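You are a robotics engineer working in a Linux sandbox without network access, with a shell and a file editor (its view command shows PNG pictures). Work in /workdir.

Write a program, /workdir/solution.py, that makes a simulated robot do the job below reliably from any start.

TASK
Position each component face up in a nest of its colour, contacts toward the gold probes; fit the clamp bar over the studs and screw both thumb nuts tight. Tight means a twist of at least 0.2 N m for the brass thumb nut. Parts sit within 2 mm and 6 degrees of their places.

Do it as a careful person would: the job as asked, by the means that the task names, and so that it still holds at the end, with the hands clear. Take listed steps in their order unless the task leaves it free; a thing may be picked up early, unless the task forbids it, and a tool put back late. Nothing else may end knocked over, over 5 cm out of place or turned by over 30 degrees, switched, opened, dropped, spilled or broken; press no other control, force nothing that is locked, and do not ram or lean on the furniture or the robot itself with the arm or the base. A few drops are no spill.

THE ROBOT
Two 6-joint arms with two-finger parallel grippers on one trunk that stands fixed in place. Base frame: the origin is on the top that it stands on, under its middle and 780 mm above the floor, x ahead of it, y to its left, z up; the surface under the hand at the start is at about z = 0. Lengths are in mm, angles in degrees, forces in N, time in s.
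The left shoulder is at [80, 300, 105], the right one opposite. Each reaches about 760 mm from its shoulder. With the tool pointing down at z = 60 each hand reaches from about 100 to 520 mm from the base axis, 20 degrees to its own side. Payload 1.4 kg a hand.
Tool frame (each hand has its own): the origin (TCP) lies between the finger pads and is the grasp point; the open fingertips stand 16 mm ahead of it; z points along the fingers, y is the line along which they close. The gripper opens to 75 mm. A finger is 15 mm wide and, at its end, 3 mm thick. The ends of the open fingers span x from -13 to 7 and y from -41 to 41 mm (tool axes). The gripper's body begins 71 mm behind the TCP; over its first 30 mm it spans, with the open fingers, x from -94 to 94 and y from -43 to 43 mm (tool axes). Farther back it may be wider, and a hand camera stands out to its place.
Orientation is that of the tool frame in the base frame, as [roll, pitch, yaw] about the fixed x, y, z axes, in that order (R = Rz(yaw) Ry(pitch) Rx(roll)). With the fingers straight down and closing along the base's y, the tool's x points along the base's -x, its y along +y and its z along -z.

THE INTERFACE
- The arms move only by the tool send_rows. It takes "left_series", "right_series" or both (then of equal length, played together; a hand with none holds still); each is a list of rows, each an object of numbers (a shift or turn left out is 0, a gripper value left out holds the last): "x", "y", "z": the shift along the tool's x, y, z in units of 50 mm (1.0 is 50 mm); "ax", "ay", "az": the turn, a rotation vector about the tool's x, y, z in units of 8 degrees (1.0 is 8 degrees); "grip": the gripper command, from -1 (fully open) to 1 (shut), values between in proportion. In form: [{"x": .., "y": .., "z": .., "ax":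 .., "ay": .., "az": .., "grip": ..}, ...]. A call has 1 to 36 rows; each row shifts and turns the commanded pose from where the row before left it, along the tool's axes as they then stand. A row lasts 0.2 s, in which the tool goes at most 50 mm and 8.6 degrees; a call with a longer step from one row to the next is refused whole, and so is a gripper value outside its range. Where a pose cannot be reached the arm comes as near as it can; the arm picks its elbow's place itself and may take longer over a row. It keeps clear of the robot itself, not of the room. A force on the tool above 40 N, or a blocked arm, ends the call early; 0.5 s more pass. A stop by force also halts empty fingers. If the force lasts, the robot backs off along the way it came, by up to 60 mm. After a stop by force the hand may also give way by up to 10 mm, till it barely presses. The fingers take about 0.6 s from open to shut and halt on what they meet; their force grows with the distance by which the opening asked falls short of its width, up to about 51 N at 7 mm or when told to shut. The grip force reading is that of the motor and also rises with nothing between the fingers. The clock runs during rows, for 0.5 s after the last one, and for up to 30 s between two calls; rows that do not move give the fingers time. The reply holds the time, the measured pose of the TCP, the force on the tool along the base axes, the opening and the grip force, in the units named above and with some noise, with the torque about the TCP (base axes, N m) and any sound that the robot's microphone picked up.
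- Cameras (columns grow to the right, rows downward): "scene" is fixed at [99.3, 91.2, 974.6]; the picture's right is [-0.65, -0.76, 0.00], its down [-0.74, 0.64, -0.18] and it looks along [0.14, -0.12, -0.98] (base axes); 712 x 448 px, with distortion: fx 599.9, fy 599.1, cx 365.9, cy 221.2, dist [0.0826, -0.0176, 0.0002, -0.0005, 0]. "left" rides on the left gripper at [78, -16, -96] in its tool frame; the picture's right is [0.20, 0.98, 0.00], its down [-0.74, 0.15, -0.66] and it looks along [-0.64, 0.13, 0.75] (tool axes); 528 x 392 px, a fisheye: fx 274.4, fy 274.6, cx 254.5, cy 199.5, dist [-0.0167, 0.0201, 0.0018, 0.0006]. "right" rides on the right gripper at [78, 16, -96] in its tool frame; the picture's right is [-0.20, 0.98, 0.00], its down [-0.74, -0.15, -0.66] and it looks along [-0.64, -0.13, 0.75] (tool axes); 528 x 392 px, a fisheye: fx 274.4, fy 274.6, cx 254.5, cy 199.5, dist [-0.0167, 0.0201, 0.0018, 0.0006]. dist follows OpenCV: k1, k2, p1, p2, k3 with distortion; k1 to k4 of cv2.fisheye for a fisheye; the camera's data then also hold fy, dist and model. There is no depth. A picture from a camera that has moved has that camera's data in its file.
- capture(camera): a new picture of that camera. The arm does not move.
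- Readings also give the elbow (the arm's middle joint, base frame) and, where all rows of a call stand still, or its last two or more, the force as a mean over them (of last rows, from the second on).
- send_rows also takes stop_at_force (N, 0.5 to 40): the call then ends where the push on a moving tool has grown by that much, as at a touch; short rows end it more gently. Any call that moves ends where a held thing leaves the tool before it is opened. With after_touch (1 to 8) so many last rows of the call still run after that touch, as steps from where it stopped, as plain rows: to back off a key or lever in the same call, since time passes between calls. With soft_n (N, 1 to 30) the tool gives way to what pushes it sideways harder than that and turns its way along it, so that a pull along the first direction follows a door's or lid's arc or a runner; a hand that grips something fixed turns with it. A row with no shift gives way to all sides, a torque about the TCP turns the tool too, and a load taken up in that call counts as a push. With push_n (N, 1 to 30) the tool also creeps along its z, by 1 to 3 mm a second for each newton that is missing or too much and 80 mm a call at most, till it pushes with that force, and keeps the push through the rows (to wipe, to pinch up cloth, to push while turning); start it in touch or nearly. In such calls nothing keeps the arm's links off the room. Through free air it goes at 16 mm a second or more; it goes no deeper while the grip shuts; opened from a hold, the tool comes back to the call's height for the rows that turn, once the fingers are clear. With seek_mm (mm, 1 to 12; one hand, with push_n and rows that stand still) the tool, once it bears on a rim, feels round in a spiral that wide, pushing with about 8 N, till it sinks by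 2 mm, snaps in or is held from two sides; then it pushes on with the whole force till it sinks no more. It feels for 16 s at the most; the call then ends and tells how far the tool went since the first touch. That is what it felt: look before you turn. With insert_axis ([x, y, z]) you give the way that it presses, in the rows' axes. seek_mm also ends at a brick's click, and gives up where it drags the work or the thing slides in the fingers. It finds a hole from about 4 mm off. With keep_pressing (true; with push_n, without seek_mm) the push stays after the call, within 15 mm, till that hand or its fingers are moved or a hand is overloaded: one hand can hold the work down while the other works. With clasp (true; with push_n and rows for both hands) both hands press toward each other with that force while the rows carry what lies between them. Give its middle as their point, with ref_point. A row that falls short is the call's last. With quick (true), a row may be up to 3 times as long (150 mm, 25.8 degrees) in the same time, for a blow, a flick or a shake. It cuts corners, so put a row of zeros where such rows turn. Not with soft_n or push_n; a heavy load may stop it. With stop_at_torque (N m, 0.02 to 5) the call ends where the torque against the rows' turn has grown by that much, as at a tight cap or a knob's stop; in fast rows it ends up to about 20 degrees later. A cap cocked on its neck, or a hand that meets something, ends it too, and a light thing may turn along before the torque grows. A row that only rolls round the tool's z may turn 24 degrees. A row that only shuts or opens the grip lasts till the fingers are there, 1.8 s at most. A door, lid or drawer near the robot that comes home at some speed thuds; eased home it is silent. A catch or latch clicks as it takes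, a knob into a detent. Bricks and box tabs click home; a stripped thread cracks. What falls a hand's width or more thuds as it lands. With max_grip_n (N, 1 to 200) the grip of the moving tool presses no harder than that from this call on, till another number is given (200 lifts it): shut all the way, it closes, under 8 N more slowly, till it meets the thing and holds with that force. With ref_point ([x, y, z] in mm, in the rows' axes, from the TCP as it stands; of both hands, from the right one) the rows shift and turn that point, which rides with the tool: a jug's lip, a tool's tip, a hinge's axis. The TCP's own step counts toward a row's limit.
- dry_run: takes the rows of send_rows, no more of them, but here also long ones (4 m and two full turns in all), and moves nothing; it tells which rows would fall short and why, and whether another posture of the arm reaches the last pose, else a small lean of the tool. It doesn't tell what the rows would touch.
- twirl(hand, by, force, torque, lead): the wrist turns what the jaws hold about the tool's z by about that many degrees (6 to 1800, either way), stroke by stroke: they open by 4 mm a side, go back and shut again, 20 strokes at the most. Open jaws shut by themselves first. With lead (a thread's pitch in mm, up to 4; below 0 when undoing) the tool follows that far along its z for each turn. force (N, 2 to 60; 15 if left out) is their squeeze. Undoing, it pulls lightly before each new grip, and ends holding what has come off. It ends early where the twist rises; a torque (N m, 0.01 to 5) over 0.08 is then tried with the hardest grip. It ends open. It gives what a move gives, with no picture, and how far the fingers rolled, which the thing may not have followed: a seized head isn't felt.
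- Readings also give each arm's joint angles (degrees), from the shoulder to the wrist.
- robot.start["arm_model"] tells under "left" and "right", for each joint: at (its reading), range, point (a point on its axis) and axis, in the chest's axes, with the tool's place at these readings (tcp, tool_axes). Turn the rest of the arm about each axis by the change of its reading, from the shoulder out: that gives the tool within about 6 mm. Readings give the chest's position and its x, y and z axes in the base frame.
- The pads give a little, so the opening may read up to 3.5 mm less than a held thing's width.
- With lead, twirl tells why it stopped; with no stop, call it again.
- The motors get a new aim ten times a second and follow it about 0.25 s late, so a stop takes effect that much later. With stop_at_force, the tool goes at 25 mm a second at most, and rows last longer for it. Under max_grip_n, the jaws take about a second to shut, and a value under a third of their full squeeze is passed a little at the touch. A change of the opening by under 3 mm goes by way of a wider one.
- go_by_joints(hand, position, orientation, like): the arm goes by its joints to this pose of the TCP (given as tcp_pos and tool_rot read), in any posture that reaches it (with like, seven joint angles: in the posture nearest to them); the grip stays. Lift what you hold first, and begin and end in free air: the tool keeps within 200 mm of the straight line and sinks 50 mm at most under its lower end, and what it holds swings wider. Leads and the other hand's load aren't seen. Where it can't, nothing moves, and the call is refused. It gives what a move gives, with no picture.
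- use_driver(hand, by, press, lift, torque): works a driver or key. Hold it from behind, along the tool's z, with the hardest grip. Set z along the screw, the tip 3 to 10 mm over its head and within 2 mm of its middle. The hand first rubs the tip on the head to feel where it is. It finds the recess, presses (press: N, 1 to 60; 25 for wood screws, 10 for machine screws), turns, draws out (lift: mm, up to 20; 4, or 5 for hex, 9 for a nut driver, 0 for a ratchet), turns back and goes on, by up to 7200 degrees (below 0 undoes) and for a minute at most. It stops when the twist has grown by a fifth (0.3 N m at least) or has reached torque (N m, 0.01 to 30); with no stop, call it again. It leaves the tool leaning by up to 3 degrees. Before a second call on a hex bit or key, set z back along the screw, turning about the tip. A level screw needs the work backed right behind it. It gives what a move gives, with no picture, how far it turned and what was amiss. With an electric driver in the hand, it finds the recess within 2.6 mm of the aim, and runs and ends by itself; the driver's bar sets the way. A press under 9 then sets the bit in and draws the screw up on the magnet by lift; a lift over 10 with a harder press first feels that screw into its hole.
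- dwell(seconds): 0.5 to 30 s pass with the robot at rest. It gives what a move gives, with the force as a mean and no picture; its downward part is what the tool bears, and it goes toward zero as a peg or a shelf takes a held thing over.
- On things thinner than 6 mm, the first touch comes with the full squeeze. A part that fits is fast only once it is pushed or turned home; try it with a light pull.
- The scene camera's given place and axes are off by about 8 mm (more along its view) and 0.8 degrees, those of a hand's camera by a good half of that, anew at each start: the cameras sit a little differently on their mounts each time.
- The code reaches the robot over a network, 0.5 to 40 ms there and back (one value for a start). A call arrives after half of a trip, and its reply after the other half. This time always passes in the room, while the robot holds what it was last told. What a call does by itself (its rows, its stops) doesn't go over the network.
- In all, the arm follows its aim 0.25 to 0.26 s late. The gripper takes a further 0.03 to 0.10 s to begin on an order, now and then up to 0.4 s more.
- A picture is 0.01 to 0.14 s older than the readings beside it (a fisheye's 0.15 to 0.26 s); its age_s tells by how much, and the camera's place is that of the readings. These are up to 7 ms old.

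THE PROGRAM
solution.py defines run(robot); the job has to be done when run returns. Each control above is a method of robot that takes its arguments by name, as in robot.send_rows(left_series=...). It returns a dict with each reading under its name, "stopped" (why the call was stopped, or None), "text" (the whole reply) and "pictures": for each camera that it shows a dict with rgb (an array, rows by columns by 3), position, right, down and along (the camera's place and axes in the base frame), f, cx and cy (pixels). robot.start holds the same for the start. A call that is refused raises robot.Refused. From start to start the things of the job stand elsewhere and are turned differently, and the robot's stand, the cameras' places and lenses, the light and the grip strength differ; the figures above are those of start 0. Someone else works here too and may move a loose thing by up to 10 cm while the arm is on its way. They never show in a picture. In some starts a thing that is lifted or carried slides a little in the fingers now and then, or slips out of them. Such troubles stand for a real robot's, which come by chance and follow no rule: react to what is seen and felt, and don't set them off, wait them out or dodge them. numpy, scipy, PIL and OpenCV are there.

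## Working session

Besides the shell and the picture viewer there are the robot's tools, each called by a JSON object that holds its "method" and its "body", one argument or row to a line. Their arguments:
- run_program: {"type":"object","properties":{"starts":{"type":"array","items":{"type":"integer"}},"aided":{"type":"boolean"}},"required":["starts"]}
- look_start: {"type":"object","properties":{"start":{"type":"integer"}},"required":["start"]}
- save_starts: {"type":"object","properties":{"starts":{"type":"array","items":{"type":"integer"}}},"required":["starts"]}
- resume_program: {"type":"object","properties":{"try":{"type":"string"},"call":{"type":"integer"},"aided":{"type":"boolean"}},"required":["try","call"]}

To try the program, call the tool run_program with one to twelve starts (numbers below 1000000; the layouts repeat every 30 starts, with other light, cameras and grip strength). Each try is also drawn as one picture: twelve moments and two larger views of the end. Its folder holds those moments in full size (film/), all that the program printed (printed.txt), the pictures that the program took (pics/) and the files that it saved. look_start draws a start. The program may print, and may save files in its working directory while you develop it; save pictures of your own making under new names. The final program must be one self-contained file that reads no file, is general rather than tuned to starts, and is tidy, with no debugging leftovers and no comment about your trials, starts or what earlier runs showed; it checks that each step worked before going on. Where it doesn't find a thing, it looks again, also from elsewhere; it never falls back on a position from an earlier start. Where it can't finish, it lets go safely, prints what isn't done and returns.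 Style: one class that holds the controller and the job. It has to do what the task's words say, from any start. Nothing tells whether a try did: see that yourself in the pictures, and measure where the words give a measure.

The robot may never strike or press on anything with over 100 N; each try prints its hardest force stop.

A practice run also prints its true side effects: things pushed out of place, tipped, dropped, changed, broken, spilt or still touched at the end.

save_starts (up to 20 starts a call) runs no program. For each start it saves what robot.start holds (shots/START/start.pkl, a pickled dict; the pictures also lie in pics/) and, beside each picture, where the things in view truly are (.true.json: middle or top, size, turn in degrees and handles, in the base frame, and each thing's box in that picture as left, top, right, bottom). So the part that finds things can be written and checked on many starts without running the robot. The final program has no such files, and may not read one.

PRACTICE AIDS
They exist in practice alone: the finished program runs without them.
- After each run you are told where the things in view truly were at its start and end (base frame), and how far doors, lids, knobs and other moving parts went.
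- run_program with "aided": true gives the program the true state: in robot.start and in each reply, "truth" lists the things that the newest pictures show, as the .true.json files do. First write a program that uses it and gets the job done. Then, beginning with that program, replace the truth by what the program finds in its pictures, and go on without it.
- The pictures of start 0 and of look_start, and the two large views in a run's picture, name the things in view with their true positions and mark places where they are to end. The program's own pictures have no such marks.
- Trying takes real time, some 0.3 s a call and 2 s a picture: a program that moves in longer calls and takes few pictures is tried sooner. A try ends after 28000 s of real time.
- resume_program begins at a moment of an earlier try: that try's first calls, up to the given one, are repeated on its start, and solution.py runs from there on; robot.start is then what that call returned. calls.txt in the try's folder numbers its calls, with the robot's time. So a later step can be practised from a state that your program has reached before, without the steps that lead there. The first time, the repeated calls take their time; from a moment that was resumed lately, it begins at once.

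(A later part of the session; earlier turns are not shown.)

```bash
cd /workdir; ls -la . src dev runs; cat src/a_base.py
```

```text
.:
total 36
drwxr-xr-x  8 agent agent 4096 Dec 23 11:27 .
drwxr-xr-x 22 root  root  4096 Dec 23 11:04 ..
drwxr-xr-x  3 agent agent 4096 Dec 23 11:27 dev
drwxr-xr-x  2 agent agent 4096 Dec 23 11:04 pics
drwxr-xr-x  9 agent agent 4096 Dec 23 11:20 runs
drwxr-xr-x 22 agent agent 4096 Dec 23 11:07 shots
-rw-r--r--  1 agent agent 1427 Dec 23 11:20 solution.py
drwxr-xr-x  2 agent agent 4096 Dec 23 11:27 src
drwxr-xr-x  3 agent agent 4096 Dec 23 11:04 start0

dev:
total 133468
drwxr-xr-x 3 agent agent     4096 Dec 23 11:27 .
drwxr-xr-x 8 agent agent     4096 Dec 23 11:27 ..
drwxr-xr-x 2 agent agent     4096 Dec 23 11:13 __pycache__
-rw-r--r-- 1 agent agent     1584 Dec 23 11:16 ba.py
-rw-r--r-- 1 agent agent     3288 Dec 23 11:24 fing.py
-rw-r--r-- 1 agent agent     5472 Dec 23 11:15 fixfit.py
-rw-r--r-- 1 agent agent     2549 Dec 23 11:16 kcal.py
-rw-r--r-- 1 agent agent     1511 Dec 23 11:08 kin.py
-rw-r--r-- 1 agent agent  2936187 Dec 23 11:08 m0.png
-rw-r--r-- 1 agent agent  3031613 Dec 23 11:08 m1.png
-rw-r--r-- 1 agent agent     2914 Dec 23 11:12 m1.py
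-rw-r--r-- 1 agent agent  2822456 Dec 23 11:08 m2.png
-rw-r--r-- 1 agent agent   963713 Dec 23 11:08 m3.png
-rw-r--r-- 1 agent agent      617 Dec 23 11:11 mont.py
-rw-r--r-- 1 agent agent     2098 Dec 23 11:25 pf.py
-rw-r--r-- 1 agent agent     2498 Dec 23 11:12 rig.py
-rw-r--r-- 1 agent agent      893 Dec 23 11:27 t1.py
-rw-r--r-- 1 agent agent   823073 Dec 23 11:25 v.png
-rw-r--r-- 1 agent agent      834 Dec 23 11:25 v1.py
-rw-r--r-- 1 agent agent  1117647 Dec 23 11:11 v2.png
-rw-r--r-- 1 agent agent 66849765 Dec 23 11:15 views.pkl
-rw-r--r-- 1 agent agent 58047051 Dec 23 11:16 views2.pkl
-rw-r--r-- 1 agent agent     1717 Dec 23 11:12 vis.py

runs:
total 36
drwxr-xr-x 9 agent agent 4096 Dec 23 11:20 .
drwxr-xr-x 8 agent agent 4096 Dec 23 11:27 ..
drwxr-xr-x 3 agent agent 4096 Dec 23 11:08 002_start15
drwxr-xr-x 4 agent agent 4096 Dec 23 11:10 003_start5
drwxr-xr-x 4 agent agent 4096 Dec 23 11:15 004_start16
drwxr-xr-x 4 agent agent 4096 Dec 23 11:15 004_start2
drwxr-xr-x 4 agent agent 4096 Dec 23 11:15 004_start5
drwxr-xr-x 4 agent agent 4096 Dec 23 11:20 005_start5
drwxr-xr-x 4 agent agent 4096 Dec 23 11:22 006_start5

src:
total 28
drwxr-xr-x 2 agent agent  4096 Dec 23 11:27 .
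drwxr-xr-x 8 agent agent  4096 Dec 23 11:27 ..
-rw-r--r-- 1 agent agent 17693 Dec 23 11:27 a_base.py
"""Seat six components in the test fixture, fit the clamp bar and tighten both thumb nuts.

Lengths are in mm and angles in degrees. A pose is a 4 x 4 matrix in the world frame: the base
frame, tied to where the scene camera shows the fixture. Each hand is calibrated against the
fixture and its own fingers, and every grasp and fit is then guided by that hand's camera.
A thing's own frame has its origin in the middle of its underside.
"""
import itertools
from types import SimpleNamespace as Record

import cv2
import numpy as np
from numpy.linalg import inv, norm
from scipy.optimize import least_squares
from scipy.spatial.transform import Rotation
from scipy.special import erf

# The fixture: x runs through the studs, the probes stand along y = 0.
PLATE = np.array([92.0, 52.0, 16.0])        # half length, half width, top
NEST = np.array([15.4, 16.5])               # half sizes of a nest block
NEST_FLOOR, GUIDE_TOP = 24.0, 27.4
NESTS = [(x, y) for x in (-42.0, 0.0, 42.0) for y in (-22.3, 22.3)]
STUD_X, COLLAR_TOP, STUD_TOP = 76.0, 30.0, 57.0

# The loose parts: half length, half width, top. A component's contacts lie toward its -y.
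SIZE = {"component": np.array([12.0, 13.0, 6.0]),
        "bar": np.array([88.0, 20.0, 10.0]),
        "nut": np.array([13.0, 13.0, 17.0])}
HUB_RADIUS, HUB_HEIGHT, HOLE_RADIUS = 7.5, 6.0, 3.2

# Colours: range of hue, least saturation, and a typical RGB value.
COLOURS = {"red": (-20, 15, 0.45, (170, 48, 42)),
           "yellow": (40, 62, 0.6, (200, 162, 40)),
           "blue": (205, 240, 0.4, (45, 80, 155)),
           "brass": (30, 62, 0.5, (150, 118, 60))}

# The +y finger of a shut gripper, in tool axes: three cross-sections from the tip upward.
FINGER = np.array([[5.9, 0, 13.9], [6.4, 2.7, 14.5], [-4.0, 2.2, 13.0], [-4.6, 0, 13.8],
                   [4.7, 0, -12.1], [6.5, 7.6, -13.3], [-19.0, 7.0, -10.0], [-18.9, 0.3, -1.4],
                   [9.7, 0, -58.0], [6.6, 25.4, -56.0], [-38.0, 18.0, -42.0], [-45.9, 0.3, -42.0]])
TIP = 14.5                                  # fingertips ahead of the TCP
FULL_OPENING = 75.0
UP = np.array([0.0, 0.0, 1.0])


class Trouble(Exception):
    """A step did not work out."""


# ------------------------------------------------------------------------------- geometry

def pose(x=0.0, y=0.0, z=0.0, rx=0.0, ry=0.0, rz=0.0):
    """The pose with this shift and rotation vector."""
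    result = np.eye(4)
    result[:3, :3] = cv2.Rodrigues(np.radians([rx, ry, rz]))[0]
    result[:3, 3] = x, y, z
    return result


def unpose(frame):
    """Shift and rotation vector of a pose."""
    return np.r_[frame[:3, 3], Rotation.from_matrix(frame[:3, :3]).as_rotvec(degrees=True)]


def apply(frame, points):
    return np.asarray(points, float) @ frame[:3, :3].T + frame[:3, 3]


def unit(vectors):
    return vectors / (norm(vectors, axis=-1, keepdims=True) + 1e-12)


def wrap(angle):
    return (angle + 180) % 360 - 180


def yaw_of(frame):
    return np.degrees(np.arctan2(frame[1, 0], frame[0, 0]))


def tilt_of(frame):
    return np.degrees(np.arccos(np.clip(frame[2, 2], -1, 1)))


def between(start, end, share):
    return start @ pose(*unpose(inv(start) @ end) * share)


def corners(size):
    return np.array(list(itertools.product((-size[0], size[0]), (-size[1], size[1]), (0, size[2]))))


def circle(count):
    angles = np.arange(count) * 2 * np.pi / count
    return np.c_[np.cos(angles), np.sin(angles), np.zeros(count)]


def refine(residuals, found, prior, spread, noise, rounds=3):
    """Robust Gauss-Newton steps on a pose that is expected within spread of prior."""
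    spread = np.asarray(spread, float)
    for _ in range(rounds):
        now = residuals(found)
        slope = np.array([residuals(found @ pose(*step)) - now for step in np.eye(6) * 0.02]) / 0.02
        weighted = slope / (noise ** 2 + now ** 2) * min(1.0, 50 / max(len(now), 1))
        pull = weighted @ now + unpose(inv(prior) @ found) / spread ** 2
        found = found @ pose(*-np.linalg.solve(weighted @ slope.T + np.diag(spread ** -2), pull))
    return found


# -------------------------------------------------------------------------------- cameras

def given_pose(picture):
    """The camera's pose as the robot reports it."""
    frame = pose(*picture["position"])
    axes = np.c_[picture["right"], picture["down"], picture["along"]]
    frame[:3, :3] = Rotation.from_matrix(axes).as_matrix()
    return frame


def make_view(picture, frame, balance=1.0):
    """A picture with its pose, its linear light and a mask of the pixels that show the room."""
    rgb = (np.asarray(picture["rgb"]) / 255 * balance).astype(np.float32)
    free = np.zeros(rgb.shape[:2], np.uint8)
    free[4:-4, 4:-4] = 1
    return Record(lens=picture, pose=frame, rgb=rgb, light=rgb ** 2.2, free=free)


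def pixels(view, points):
    """Where world points appear in the picture."""
    lens, k = view.lens, view.lens["dist"]
    x, y, z = np.moveaxis(apply(inv(view.pose), points), -1, 0)
    if lens["model"] == "fisheye":
        radius = np.hypot(x, y) + 1e-9
        angle = np.arctan2(radius, z)
        scale = angle * np.polyval([k[3], k[2], k[1], k[0], 1], angle ** 2) / radius
        u, v = x * scale, y * scale
    else:
        x, y = x / z, y / z
        square = x * x + y * y
        scale = np.polyval([k[4], k[1], k[0], 1], square)
        u = x * scale + 2 * k[2] * x * y + k[3] * (square + 2 * x * x)
        v = y * scale + 2 * k[3] * x * y + k[2] * (square + 2 * y * y)
    return np.stack([lens["f"] * u + lens["cx"], lens["fy"] * v + lens["cy"]], -1)


def rays(view, spots):
    """World directions of the lines of sight through pixels."""
    lens = view.lens
    matrix = np.array([[lens["f"], 0, lens["cx"]], [0, lens["fy"], lens["cy"]], [0, 0, 1]])
    model = cv2.fisheye if lens["model"] == "fisheye" else cv2
    flat = model.undistortPoints(np.array(spots, float).reshape(-1, 1, 2), matrix,
                                 np.array(lens["dist"], float)).reshape(-1, 2)
    return np.c_[flat, np.ones(len(flat))] @ view.pose[:3, :3].T


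def on_plane(view, directions, plane):
    """Where lines of sight meet the z = 0 plane of a pose, in that pose's x and y."""
    eye = apply(inv(plane), view.pose[:3, 3])
    directions = directions @ plane[:3, :3]
    return eye[:2] - directions[:, :2] * (eye[2] / np.minimum(directions[:, 2:], -1e-3))


def sample(image, spots):
    """Interpolated values of an image at pixels."""
    spots = np.asarray(spots, np.float32)
    grid = spots.reshape(len(spots), -1, 2)
    values = cv2.remap(image, grid[..., 0], grid[..., 1], cv2.INTER_LINEAR)
    return values.reshape(spots.shape[:-1] + image.shape[2:])


def plane_grid(half_x, half_y, step):
    x, y = np.meshgrid(np.arange(-half_x, half_x + step / 2, step),
                       np.arange(-half_y, half_y + step / 2, step))
    return np.stack([x, y, np.zeros_like(x)], -1)


def masked(view, solids, margin=3):
    """The view without the pixels that these convex solids cover."""
    free = view.free.copy()
    for points in solids:
        points = (points[:, None] + points[None]).reshape(-1, 3) / 2
        hull = cv2.convexHull(np.round(pixels(view, points)).astype(np.int32))
        cv2.fillConvexPoly(free, hull, 0)
        cv2.polylines(free, [hull], True, 0, 2 * margin)
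    return Record(**{**vars(view), "free": free})


def colour_mask(rgb, colour):
    low, high, least, _ = COLOURS[colour]
    hue, saturation, value = cv2.split(cv2.cvtColor(cv2.GaussianBlur(rgb, (0, 0), 0.7),
                                                    cv2.COLOR_RGB2HSV))
    return (((hue - low) % 360 < high - low) & (saturation > least) & (value > 0.12)).astype(np.uint8)


# ------------------------------------------------------------------------------- outlines
# An outline is a set of edge points in a thing's frame, each with the edge's direction, the
# direction out of the thing, and the colour weights that fall across it (zeros: any change).

def outline(points, along, outward, weights=(0, 0, 0)):
    return np.stack(np.broadcast_arrays(points, along, outward, weights), 1).astype(float)


def flat_outline(points, outward, weights=(0, 0, 0)):
    return outline(points, np.cross(outward, UP), outward, weights)


def rectangle(centre, half, shares, weights=(0, 0, 0)):
    """Outline of a level rectangle, with points at these shares of each half side."""
    sides = [(np.array(out), np.cross(out, UP)) for out in ((1, 0, 0), (-1, 0, 0), (0, 1, 0), (0, -1, 0))]
    return np.concatenate([
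        flat_outline(centre + (out + np.outer(shares, along)) * [half[0], half[1], 0], out, weights)
        for out, along in sides])


def chroma(colour):
    """Colour weights that give this colour a high value and any grey none."""
    typical = (np.array(COLOURS[colour][3]) / 255) ** 2.2
    return unit(typical - typical.mean())


def edge_pixels(view, frame, edges):
    """Pixels of an outline, and its outward normals in the picture."""
    points, along, outward, _ = np.moveaxis(edges, 1, 0)
    spots = pixels(view, apply(frame, points))
    normals = unit(pixels(view, apply(frame, points + 0.1 * along)) - spots)[:, ::-1] * [1, -1]
    side = ((pixels(view, apply(frame, points + 0.1 * outward)) - spots) * normals).sum(1)
    return spots, normals * np.sign(side)[:, None]


def wall_width(view, frame, edges, height):
    """How many pixels wide the wall under each edge point shows; below 0 where it is hidden."""
    spots, normals = edge_pixels(view, frame, edges)
    return ((pixels(view, apply(frame, edges[:, 0] - height * UP)) - spots) * normals).sum(1)


def find_edges(view, spots, normals, weights, reach):
    """Offsets along the normals to the strongest edge within reach, and which are real edges."""
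    steps = np.arange(-reach - 1.5, reach + 1.6, 0.5)
    lines = spots[:, None] + steps[:, None] * normals[:, None]
    across = (normals[:, ::-1] * [1, -1])[:, None]
    smooth = cv2.GaussianBlur(view.light, (0, 0), 0.7)
    profile = sum(sample(smooth, lines + shift * across) for shift in (-1, 0, 1)) / 3
    fall, steps = profile[:, :-4] - profile[:, 4:], steps[3:-3]
    score = np.where(weights.any(1)[:, None], (fall * weights[:, None]).sum(-1), norm(fall, axis=-1))
    before, here, after = score[:, :-2], score[:, 1:-1], score[:, 2:]
    strength = here / np.sqrt(profile[:, 3:-3].mean(-1) + 0.005) * ((here >= before) & (here >= after))
    best = np.arange(len(spots)), np.argmax(strength * np.exp(-0.5 * (steps / reach) ** 2), 1)
    bend = np.minimum((before - 2 * here + after)[best], -1e-9)
    return steps[best[1]] + np.clip(0.25 * (before - after)[best] / bend, -1, 1), strength[best] > 0.035


def fit_outline(view, edges_at, prior, spread, reaches=(8, 4, 2)):
    """Fit a pose to the picture's edges. Gives it with the share and number of points that agree."""
    found = prior
    for reach in reaches:
        edges = edges_at(found)
        spots, normals = edge_pixels(view, found, edges)
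        shown = sample(view.free, spots) > 0 if len(edges) else np.zeros(0, bool)
        if shown.sum() < 12:
            return prior, 0.0, 0
        edges, spots, normals = edges[shown], spots[shown], normals[shown]
        offsets, real = find_edges(view, spots, normals, edges[:, 3], reach)
        points, seen, normals = edges[real, 0], (spots + offsets[:, None] * normals)[real], normals[real]

        def residuals(frame):
            return ((pixels(view, apply(frame, points)) - seen) * normals).sum(1)

        found = refine(residuals, found, prior, spread, reach / 5)
    agree = int((np.abs(residuals(found)) < 0.9).sum())
    return found, agree / shown.sum(), agree


# -------------------------------------------------------------------------------- fingers

def finger_solids(opening):
    """The fingers as four convex pieces, in tool axes."""
    return [(FINGER[first:first + 8] + [0, opening / 2, 0]) * [1, side, 1]
            for side in (-1, 1) for first in (0, 4)]


def finger_outline(view, tool, opening):
    pieces = []
    for solid in finger_solids(opening):
        seen = apply(inv(view.pose) @ tool, solid)
        hull = cv2.convexHull((seen[:, :2] / seen[:, 2:]).astype(np.float32), returnPoints=False).ravel()
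        for a, b in zip(hull, np.roll(hull, -1)):
            if a // 4 != b // 4 or solid[[a, b], 2].min() > 0:
                count = int(norm(solid[b] - solid[a]) / 2.5) + 2
                points = solid[a] + np.outer((np.arange(count) + 0.5) / count, solid[b] - solid[a])
                points = points[points[:, 2] > -40]
                pieces.append(outline(points, unit(solid[b] - solid[a]), unit(points - solid.mean(0)),
                                      -unit(np.ones(3))))
    return np.concatenate(pieces)


def fit_mount(view, opening):
    """The camera's true pose in the tool frame, from a view posed at its nominal place there."""
    edges = finger_outline(view, np.eye(4), opening)
    normals = edge_pixels(view, np.eye(4), edges)[1]
    shifts = np.array(list(itertools.product(np.arange(-15, 15.1, 1.5), repeat=3)))
    spots = pixels(view, edges[:, 0] + shifts[:, None])
    smooth = cv2.GaussianBlur(view.rgb, (0, 0), 1.0)
    rise = sample(smooth, spots + 2.5 * normals) - sample(smooth, spots - 2.5 * normals)
    start = pose(*shifts[np.clip(rise, -0.03, 0.08).sum((1, 2)).argmax()])
    tool, share, _ = fit_outline(view, lambda frame: finger_outline(view, frame, opening), start,
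                                 [5, 5, 5, 0.3, 0.3, 0.3], (6, 3, 2))
    return inv(tool) @ view.pose, share


# -------------------------------------------------------------------------------- fixture

def blobs(view, colour, height):
    """Patches of a colour as they would lie at this height: centre, short and long side, fill."""
    mask = colour_mask(view.rgb, colour) & view.free
    width = 5 if view.lens["model"] == "fisheye" else 3
    mask = cv2.morphologyEx(mask, cv2.MORPH_OPEN, np.ones((width, width), np.uint8))
    found = []
    for contour in cv2.findContours(mask, cv2.RETR_EXTERNAL, cv2.CHAIN_APPROX_NONE)[0]:
        rim = contour[:, 0] + 0.5 * unit(contour[:, 0] - contour[:, 0].mean(0))
        rim = on_plane(view, rays(view, rim), pose(z=height)).astype(np.float32)
        centre, sides, _ = cv2.minAreaRect(rim)
        found.append(Record(colour=colour, centre=np.array(centre), short=min(sides), long=max(sides),
                            fill=cv2.contourArea(rim) / max(sides[0] * sides[1], 1), contour=contour))
    return found


def spot_fixture(view):
    """The fixture's rough pose from the pattern of its nests (up to a half turn), or None."""
    centres = np.array([blob.centre for colour in ("red", "yellow", "blue")
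                        for blob in blobs(view, colour, NEST_FLOOR) if 22 < blob.short and blob.long < 52])
    nests, best, least = np.array(NESTS) @ [1, 1j], None, 30.0
    centres = centres.reshape(-1, 2) @ [1, 1j]
    for a, b in itertools.permutations(centres, 2):
        for first, second in itertools.combinations(nests, 2):
            turn = (b - a) / (second - first)
            if abs(abs(turn) - 1) < 0.15:
                middle = a - turn * first
                miss = np.abs((middle + turn * nests)[:, None] - centres).min(1).clip(max=10).sum()
                if miss < least:
                    best, least = pose(middle.real, middle.imag, rz=np.angle(turn, deg=True)), miss
    return best


def nest_colours(view, fixture):
    floors = [pixels(view, apply(fixture @ pose(x, y, NEST_FLOOR), plane_grid(9, 9, 3))) for x, y in NESTS]
    masks = {colour: colour_mask(view.rgb, colour) for colour in ("red", "yellow", "blue")}
    return [max(masks, key=lambda colour: sample(masks[colour], floor).sum()) for floor in floors]


def white_balance(view, fixture):
    """Channel gains that make the fixture's plate grey."""
    points = rectangle(PLATE[2] * UP, (78, 46), np.linspace(-1, 1, 15))[:, 0]
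    colours = sample(cv2.blur(view.rgb, (3, 3)), pixels(view, apply(fixture, points))) + 1e-3
    return np.clip(np.median(colours.mean(1, keepdims=True) / colours, 0), 0.8, 1.25)


def behind_boxes(points, eye, boxes):
    """Which points are hidden from the eye by boxes, each a lowest and a highest corner."""
    crossings = (np.asarray(boxes, float)[None] - points[:, None, None]) / (eye - points + 1e-9)[:, None, None]
    enter, leave = crossings.min(2).max(-1), crossings.max(2).min(-1)
    return ((leave > enter) & (leave > 0.004)).any(1)


def box(x, y, bottom, size):
    return [[x - size[0], y - size[1], bottom], [x + size[0], y + size[1], bottom + size[2]]]


def fixture_outline(view, frame, colours, loaded):
    """The clear edges of the plate and the nests; loaded lists the boxes of what is on them."""
    def uncluttered(edges, height):
        wall = wall_width(view, frame, edges, height)
        return edges[(wall < 0) | (wall > 4)]

    pieces = [uncluttered(rectangle(PLATE[2] * UP, PLATE, np.linspace(-0.95, 0.95, 26)), PLATE[2])]
    boxes = [box(0, 0, PLATE[2], (60, 4, 11))] + list(loaded)
    for side in (-1, 1):
        boxes += [box(side * STUD_X, 0, 0, (9, 9, COLLAR_TOP + 1)), box(side * STUD_X, 0, 0, (5, 5, STUD_TOP))]
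    for (x, y), colour in zip(NESTS, colours):
        boxes += [box(x, y, 0, (*NEST, NEST_FLOOR)), box(x, 0, 25, (9, 10, 4))]
        for height, shares in ((NEST_FLOOR, np.linspace(-0.36, 0.36, 7)), (GUIDE_TOP, (-0.85, -0.75, 0.75, 0.85))):
            pieces.append(uncluttered(rectangle((x, y, height), NEST, shares, chroma(colour)), height - PLATE[2]))
    edges = np.concatenate(pieces)
    eye = apply(inv(frame), view.pose[:3, 3])
    return edges[~behind_boxes(edges[:, 0] + 0.05 * edges[:, 2], eye, boxes)]
```

```bash
cd /workdir; cat dev/rig.py dev/kin.py dev/kcal.py dev/pf.py dev/t1.py dev/mont.py; cat solution.py
```

```text
import numpy as np, pickle, os, sys, time
from scipy.spatial.transform import Rotation as Rot
from kin import Kin
np.set_printoptions(precision=2,suppress=True,linewidth=200)
def down(yaw=0,lean=0,side=0):
    return Rot.from_euler('z',yaw,degrees=True).as_matrix()@Rot.from_euler('yx',[-lean,side],degrees=True).as_matrix()@np.diag([-1.,1,-1])
class Rig:
    def __init__(s,robot,h='left'):
        s.robot=robot;s.h=h;s.r=robot.start;s.log=[];s.cmd=list(s.pose());s.K=Kin(robot.start['arm_model'][h],np.array([0,0,105.]))
    def pose(s):
        return np.array(s.r[s.h+'_tcp_pos']),Rot.from_euler('xyz',s.r[s.h+'_tool_rot'],degrees=True).as_matrix()
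    def ok(s,p,R,m=3):
        q,e=s.K.ik(np.array(p,float),R,np.array([0,20,0,90,70,90,0.]))
        return e<0.1 and all((q[i]>s.K.rng[i,0]+m and q[i]<s.K.rng[i,1]-m) for i in (0,1,3,4,5,6)) and q[3]>25
    def show(s,tag=''):
        pp,RR=s.pose();p,R=s.cmd;r=s.r;h=s.h
        print(tag,'t',r['time'],'cmd',p,'err',pp-p,np.degrees(Rot.from_matrix(RR@R.T).as_rotvec()),'F',r[h+'_ft_force'],r[h+'_ft_torque'],'q',r[h+'_joint angles'],r[h+'_gripper_width'],r[h+'_finger_force'],r['stopped'])
    def joints(s,p,R):
        s.r=s.robot.go_by_joints(hand=s.h,position=[float(v) for v in p],orientation=[float(v) for v in Rot.from_matrix(R).as_euler('xyz',degrees=True)])
        s.cmd=[np.array(p,float),R];s.show('J')
    def rows(s,p,R,grip=None,step=25):
        p=np.array(p,float)
        p0,R0=s.cmd
        rv=Rot.from_matrix(R0.T@R).as_rotvec()
        n=int(max(1,np.ceil(np.linalg.norm(p-p0)/step),np.ceil(np.degrees(np.linalg.norm(rv))/8)))
        rows=[]
        for i in range(n):
            Ri=R0@Rot.from_rotvec(rv*i/n).as_matrix()
            d=Ri.T@(p-p0)/n/50; a=np.degrees(rv)/n/8
            row=dict(x=d[0],y=d[1],z=d[2],ax=a[0],ay=a[1],az=a[2])
            row={k:float(v) for k,v in row.items()}
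            if grip is not None: row['grip']=grip
            rows.append(row)
        s.cmd=[p,R]
        return rows
    def send(s,rows,quiet=False,**kw):
        s.r=s.robot.send_rows(**{s.h+'_series':rows},**kw)
        if not quiet: s.show()
        return s.r
    def move(s,p,R,grip=None,step=25,hold=1,quiet=False,**kw):
        return s.send(s.rows(p,R,grip,step)+[{'x':0.}]*hold,quiet,**kw)
    def snap(s,tag,cam=None):
        r=s.robot.capture(camera=cam or s.h)
        s.log.append(dict(tag=tag,pic=r['pictures'][cam or s.h],truth=r.get('truth'),r=s.r,cmd=[c.copy() for c in s.cmd],h=s.h))
        return r
import numpy as np, pickle
from scipy.spatial.transform import Rotation as Rot
from scipy.optimize import least_squares
class Kin:
    def __init__(s,m,chest):
        s.at=np.array(m['at']);s.rng=np.array(m['range']);s.pt=np.array(m['point'])+chest;s.ax=np.array(m['axis']);s.tcp=np.array(m['tcp'])+chest;s.R=np.array(m['tool_axes']).T
    def fk(s,q):
        R=np.eye(3);t=np.zeros(3)
        for i in range(7):
            if i==2: continue
            Ri=Rot.from_rotvec(s.ax[i]/np.linalg.norm(s.ax[i])*np.radians(q[i]-s.at[i])).as_matrix()
            t=t+R@(s.pt[i]-Ri@s.pt[i]);R=R@Ri
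        return R@s.tcp+t,R@s.R
    def ik(s,p,R,q0=None):
        idx=[0,1,3,4,5,6]
        q0=s.at if q0 is None else q0
        def f(x):
            q=np.zeros(7);q[idx]=x
            pp,RR=s.fk(q)
            return np.r_[pp-p,Rot.from_matrix(RR@R.T).as_rotvec()*200]
        r=least_squares(f,q0[idx])
        q=np.zeros(7);q[idx]=r.x
        return q,np.abs(r.fun).max()
if __name__=='__main__':
    d=pickle.load(open('shots/0/start.pkl','rb'))
    K=Kin(d['arm_model']['left'],np.array([0,0,105.]))
    d5=pickle.load(open('shots/5/start.pkl','rb'))
    print(K.fk(d5['left_joint angles']),d5['left_tcp_pos'],d5['left_tool_rot'],d5['left_joint angles'])
    D=np.diag([-1.,1,-1])
    np.set_printoptions(precision=0,suppress=True)
    for z in (15,40,80,120,160,200):
        for r in (100,150,200,300,400,450,480,500,520,540):
            q,e=K.ik(np.array([60+r,300,z]),D)
            print(z,r,q,round(e,1))
from fixfit import *
from kin import Kin
V=pickle.load(open('views.pkl','rb'))
V=[e for e in V if len(e['m'][0])>140 and np.abs(lg(inv(e['F'])@campose(e['pic'])@e['M'])[3:]).max()<7]
g=dict(h0=16,pitch=42.,a=15.4,y0=5.8,y1=38.8,h1=23.9,h2=27.3,px=92.,py=52.,bias=0.2,pbias=0.)
for e in V:
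    e['M'],e['m'],r=fit(e['pic'],e['M'],g,e['cols'],(3,2,2))
    e['q']=np.array(e['r']['left_joint angles']);e['C']=campose(e['pic'])
    e['Tr']=T(Rot.from_euler('xyz',e['r']['left_tool_rot'],degrees=True).as_matrix(),e['r']['left_tcp_pos'])
pickle.dump(V,open('views2.pkl','wb'))
X=np.array([lg(inv(e['Tr'])@e['C']) for e in V]);print(X.mean(0),X.std(0))
X0=ex(X.mean(0))
def frames(K,q):
    R=np.eye(3);t=np.zeros(3);out=[]
    for i in (0,1,3,4,5,6):
        a=K.ax[i]/np.linalg.norm(K.ax[i]);out.append((R@K.pt[i]+t,R@a))
        Ri=Rot.from_rotvec(a*np.radians(q[i]-K.at[i])).as_matrix()
        t=t+R@(K.pt[i]-Ri@K.pt[i]);R=R@Ri
    return out
for st in (5,2,16):
    W=[e for e in V if e['st']==st]
    K=Kin(W[0]['arm'],np.array([0,0,105.]))
    for i,e in enumerate(W):
        e['fr']=frames(K,e['q']);Tt=e['C']@inv(X0);e['Tt']=Tt
        com=[(e['fr'][1][0]+e['fr'][2][0])/2,(e['fr'][2][0]+e['fr'][3][0])/2,e['fr'][4][0],ap(Tt,[10,0,-100])];ms=[1.3,1.,.8,.8]
        e['tau']=np.array([sum(m*9.81e-3*np.cross(c-p,[0,0,-1])@a for k,(c,m) in enumerate(zip(com,ms)) if k>=min(j-1,3)) for j,(p,a) in enumerate(e['fr'])])
        qc,_=K.ik(*e['cmd'],e['q']);e['dir']=np.sign(e['q']-W[i-1]['q'])[[0,1,3,4,5,6]]*(e['tag']=='c')
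    def pred(x,e):
        D=np.eye(4)
        dq=x[:6]+x[15:21]*e['tau']+x[21:27]*e['dir']+x[27:33]*(e['q']-[30,10,0,100,70,90,0])[[0,1,3,4,5,6]]/100
        for (p,a),d in zip(e['fr'],dq):
            R=Rot.from_rotvec(a*np.radians(d)).as_matrix();D=D@T(R,p-R@p)
        return inv(D@e['Tt']@ex(x[6:12])@X0)@e['F']@ex([x[12],x[13],x[33],x[34],x[35],x[14]])
    def res(x):
        return np.array([lg(X0@e['M']@inv(pred(x,e))@inv(X0)) for e in W])
    for name,sg in (('offs',[0,0,0,0]),('flex',[.5,0,0,0]),('flex+dir',[.5,.5,0,0]),('flex+gain',[.5,0,2,0]),('flex+base',[.5,0,0,3]),('all',[.5,.5,2,3])):
        s=np.r_[[3]*6,[5]*3,[.5]*3,.5,.5,.4,[sg[0]]*6,[sg[1]]*6,[sg[2]]*6,[sg[3]]*3]+1e-4
        r=least_squares(lambda x:np.r_[(res(x*s)/[.3,.3,.3,.15,.15,.1]).ravel(),x],np.zeros(36),loss='soft_l1',max_nfev=12)
        x=r.x*s;print(st,name,1.48*np.median(np.abs(res(x)),0))
        if name in('flex','all'): print('    dq',x[:6],'X',x[6:12],'F',x[12:15],x[33:],'\n    flex',x[15:21],'dir',x[21:27],'gain',x[27:33])
from fixfit import *
from scipy.special import erf
V=pickle.load(open('views2.pkl','rb'))
L=pickle.load(open('../runs/003_start5/log.pkl','rb'))
D={t:r['pictures']['left'] for t,r,c in L}
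def pfit(c,M,g,gamma,free=False,sig0=1.1):
    for it in range(3):
        ol=proj(c,ap(M,[[13.5*a,14.5*b,6] for a,b in((1,1),(1,-1),(-1,-1),(-1,1))]))
        m=np.zeros(c['rgb'].shape[:2],np.uint8);cv2.fillConvexPoly(m,ol.round().astype(np.int32),1)
        px=np.argwhere(m)[:,::-1];I=(c['rgb'][px[:,1],px[:,0]]/255.)**gamma
        R=[rays(c,px+d) for d in((0,0),(1,0),(0,1))]
        def hit(M,r):
            A=inv(M);d=r@A[:3,:3].T;return A[:2,3]+d[:,:2]*((6-A[2,3])/d[:,2:])
        u0=hit(M,R[0]);sc=np.hypot(hit(M,R[1])-u0,hit(M,R[2])-u0)
        def f(x):
            a,y0,y1,cw,c1,c0,bw,bl=g+(x[7:] if free else 0)
            uv=hit(M@ex(x[:6]),R[0]);s=sc*x[6]*1.414
            band=lambda k,lo,hi:.5*(erf((uv[:,k]-lo)/s[:,k])-erf((uv[:,k]-hi)/s[:,k]))
            lab=band(0,-a,a)*band(1,y0,y1);con=sum(band(0,p-cw,p+cw) for p in(-7,0,7))*band(1,c0,c1)
            o=[band(0,bw,99),band(0,-99,-bw),band(1,bl,99)*band(0,-bw,bw),band(1,-99,-bl)*band(0,-bw,bw)]
            B=np.c_[np.ones(len(uv)),lab,lab[:,None]*uv,con,np.array(o).T,o[0]*uv[:,1],o[1]*uv[:,1],o[2]*uv[:,0],o[3]*uv[:,0]]
            r=(I-B@np.linalg.lstsq(B,I,rcond=None)[0]).ravel()/I.std()
            return np.r_[r,x[7:]*[0,0,0,0,0,.3,3,3]] if free else r
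        r=least_squares(f,np.r_[np.zeros(6),sig0,np.zeros(8 if free else 0)],max_nfev=20);M=M@ex(r.x[:6])
    return M,r.x[6],(g+r.x[7:] if free else 0),r.fun.std()
g=np.array([11.2,-6.8,12.2,2.2,-8,-13,12,13])
if __name__=='__main__':
  for t,(x,y),p,yaw in (('o',(226,108),[274,287,4],166),('n',(231,85),[274,287,4],166),('o',(437,106),[243,405,4],142),('d',(240,230),[380,152,0],-81)):
    c=D[t];M=inv(campose(c))@T(Rz(yaw+1),np.array(p)+[0,0,7]);M[:3,3]=rays(c,[x,y])[0]*np.linalg.norm(ap(M,[0,0,6]))-M[:3,2]*6
    for gm in (1,2.2):
        M2,s,gg,e=pfit(c,M,g,gm);M2,s,gg,e=pfit(c,M2,g,gm,True);print(t,gm,lg(campose(c)@M2@T(Rz(-yaw))),round(s,2),gg,round(e,3))
import sys,pickle,json,time;sys.path.insert(0,'../src')
from a_base import *
np.set_printoptions(precision=2,suppress=True,linewidth=200)
def readpose(r,h):
    f=pose(*r[h+'_tcp_pos']);f[:3,:3]=Rotation.from_euler('xyz',r[h+'_tool_rot'],degrees=True).as_matrix();return f
if __name__=='__main__':
  for i in range(20):
    s=pickle.load(open(f'../shots/{i}/start.pkl','rb'));c=s['pictures']['scene']
    v=make_view(c,given_pose(c));F=spot_fixture(v)
    t=[t for t in json.load(open(f'../shots/{i}/pics/000_scene.true.json'))['things'] if t['name']=='test fixture'][0]
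    o=[]
    for h in('left','right'):
        c=s['pictures'][h];X=inv(readpose(s,h))@given_pose(c);m,sh=fit_mount(make_view(c,X),75);o+=[unpose(m@inv(X))[:3].round(1),round(sh,2)]
    print(i,F[:2,3]-t['centre'][:2],round((yaw_of(F)-t['yaw']+90)%180-90,1),''.join(k[0] for k in nest_colours(v,F)),white_balance(v,F),*o)
import sys,cv2,numpy as np
def mont(ims,cols=3,scale=1,labels=None,out='dev/v.png'):
    ims=[cv2.resize(i,None,fx=scale,fy=scale,interpolation=cv2.INTER_CUBIC if scale>1 else cv2.INTER_AREA) for i in ims]
    h=max(i.shape[0] for i in ims);w=max(i.shape[1] for i in ims)
    ims=[cv2.copyMakeBorder(i,0,h-i.shape[0],0,w-i.shape[1],cv2.BORDER_CONSTANT) for i in ims]
    if labels:
        for i,l in zip(ims,labels): cv2.putText(i,str(l),(4,16),0,0.55,(0,255,255),1,cv2.LINE_AA)
    while len(ims)%cols: ims.append(ims[0]*0)
    cv2.imwrite(out,np.vstack([np.hstack(ims[i:i+cols]) for i in range(0,len(ims),cols)]))
import sys
sys.path.insert(0,'/workdir/dev')
from rig import *
def run(robot):
    sys.stdout=open('out.txt','w')
    g=Rig(robot)
    g.joints(*g.pose())
    g.move([300,300,120],down(0))
    g.move([380,300,80],down(0))
    rng=np.random.default_rng(1)
    D={}
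    q0,_=g.K.ik(*g.cmd,np.array(g.r['left_joint angles']))
    def go(tag,qs):
        rows=[]
        for q in qs:
            pp,RR=g.K.fk(q0+q);rows+=g.rows(pp,Rot.from_matrix(RR).as_matrix())
        g.send(rows,quiet=True);D.setdefault(tag,[]).append((qs,g.r))
    one=np.array([1,1,0,1,1.5,1.5,1.5])
    for a in np.r_[np.arange(0,1.2,.05),np.arange(1.2,-.6,-.05)]: go('ramp',[one*a])
    for i in range(25): go('dither',[one*a for a in (.8,-.65,.5,-.4,.3,-.2,.1,0)])
    for a in np.r_[np.arange(.1,.9,.05),np.arange(-.1,-.9,-.05)]: go('pulse',[one*a,one*0])
    for i in range(15): go('zero',[one*0]*5)
    for i in range(15): go('rep',[one*a for a in (1,1,0)])
    pickle.dump(dict(D=D,q0=q0,start=robot.start),open('log.pkl','wb'))
    g.move([190,140,90],down(-50),grip=1);g.move([195,140,30],down(-50),hold=2)
    for x in range(204,236,4): g.move([x,140,30],down(-50),hold=2)
    g.move([190,140,30],down(-50),hold=2)
    for z in range(26,8,-2): g.move([190,140,z],down(-50),hold=2)
    g.move([190,140,40],down(-50),hold=2)
    g.move([190,140,0],down(-50),step=4,stop_at_force=4);print(g.r['text'])
    g.send([{'x':0.}]*3)
    sys.stdout.flush()
```

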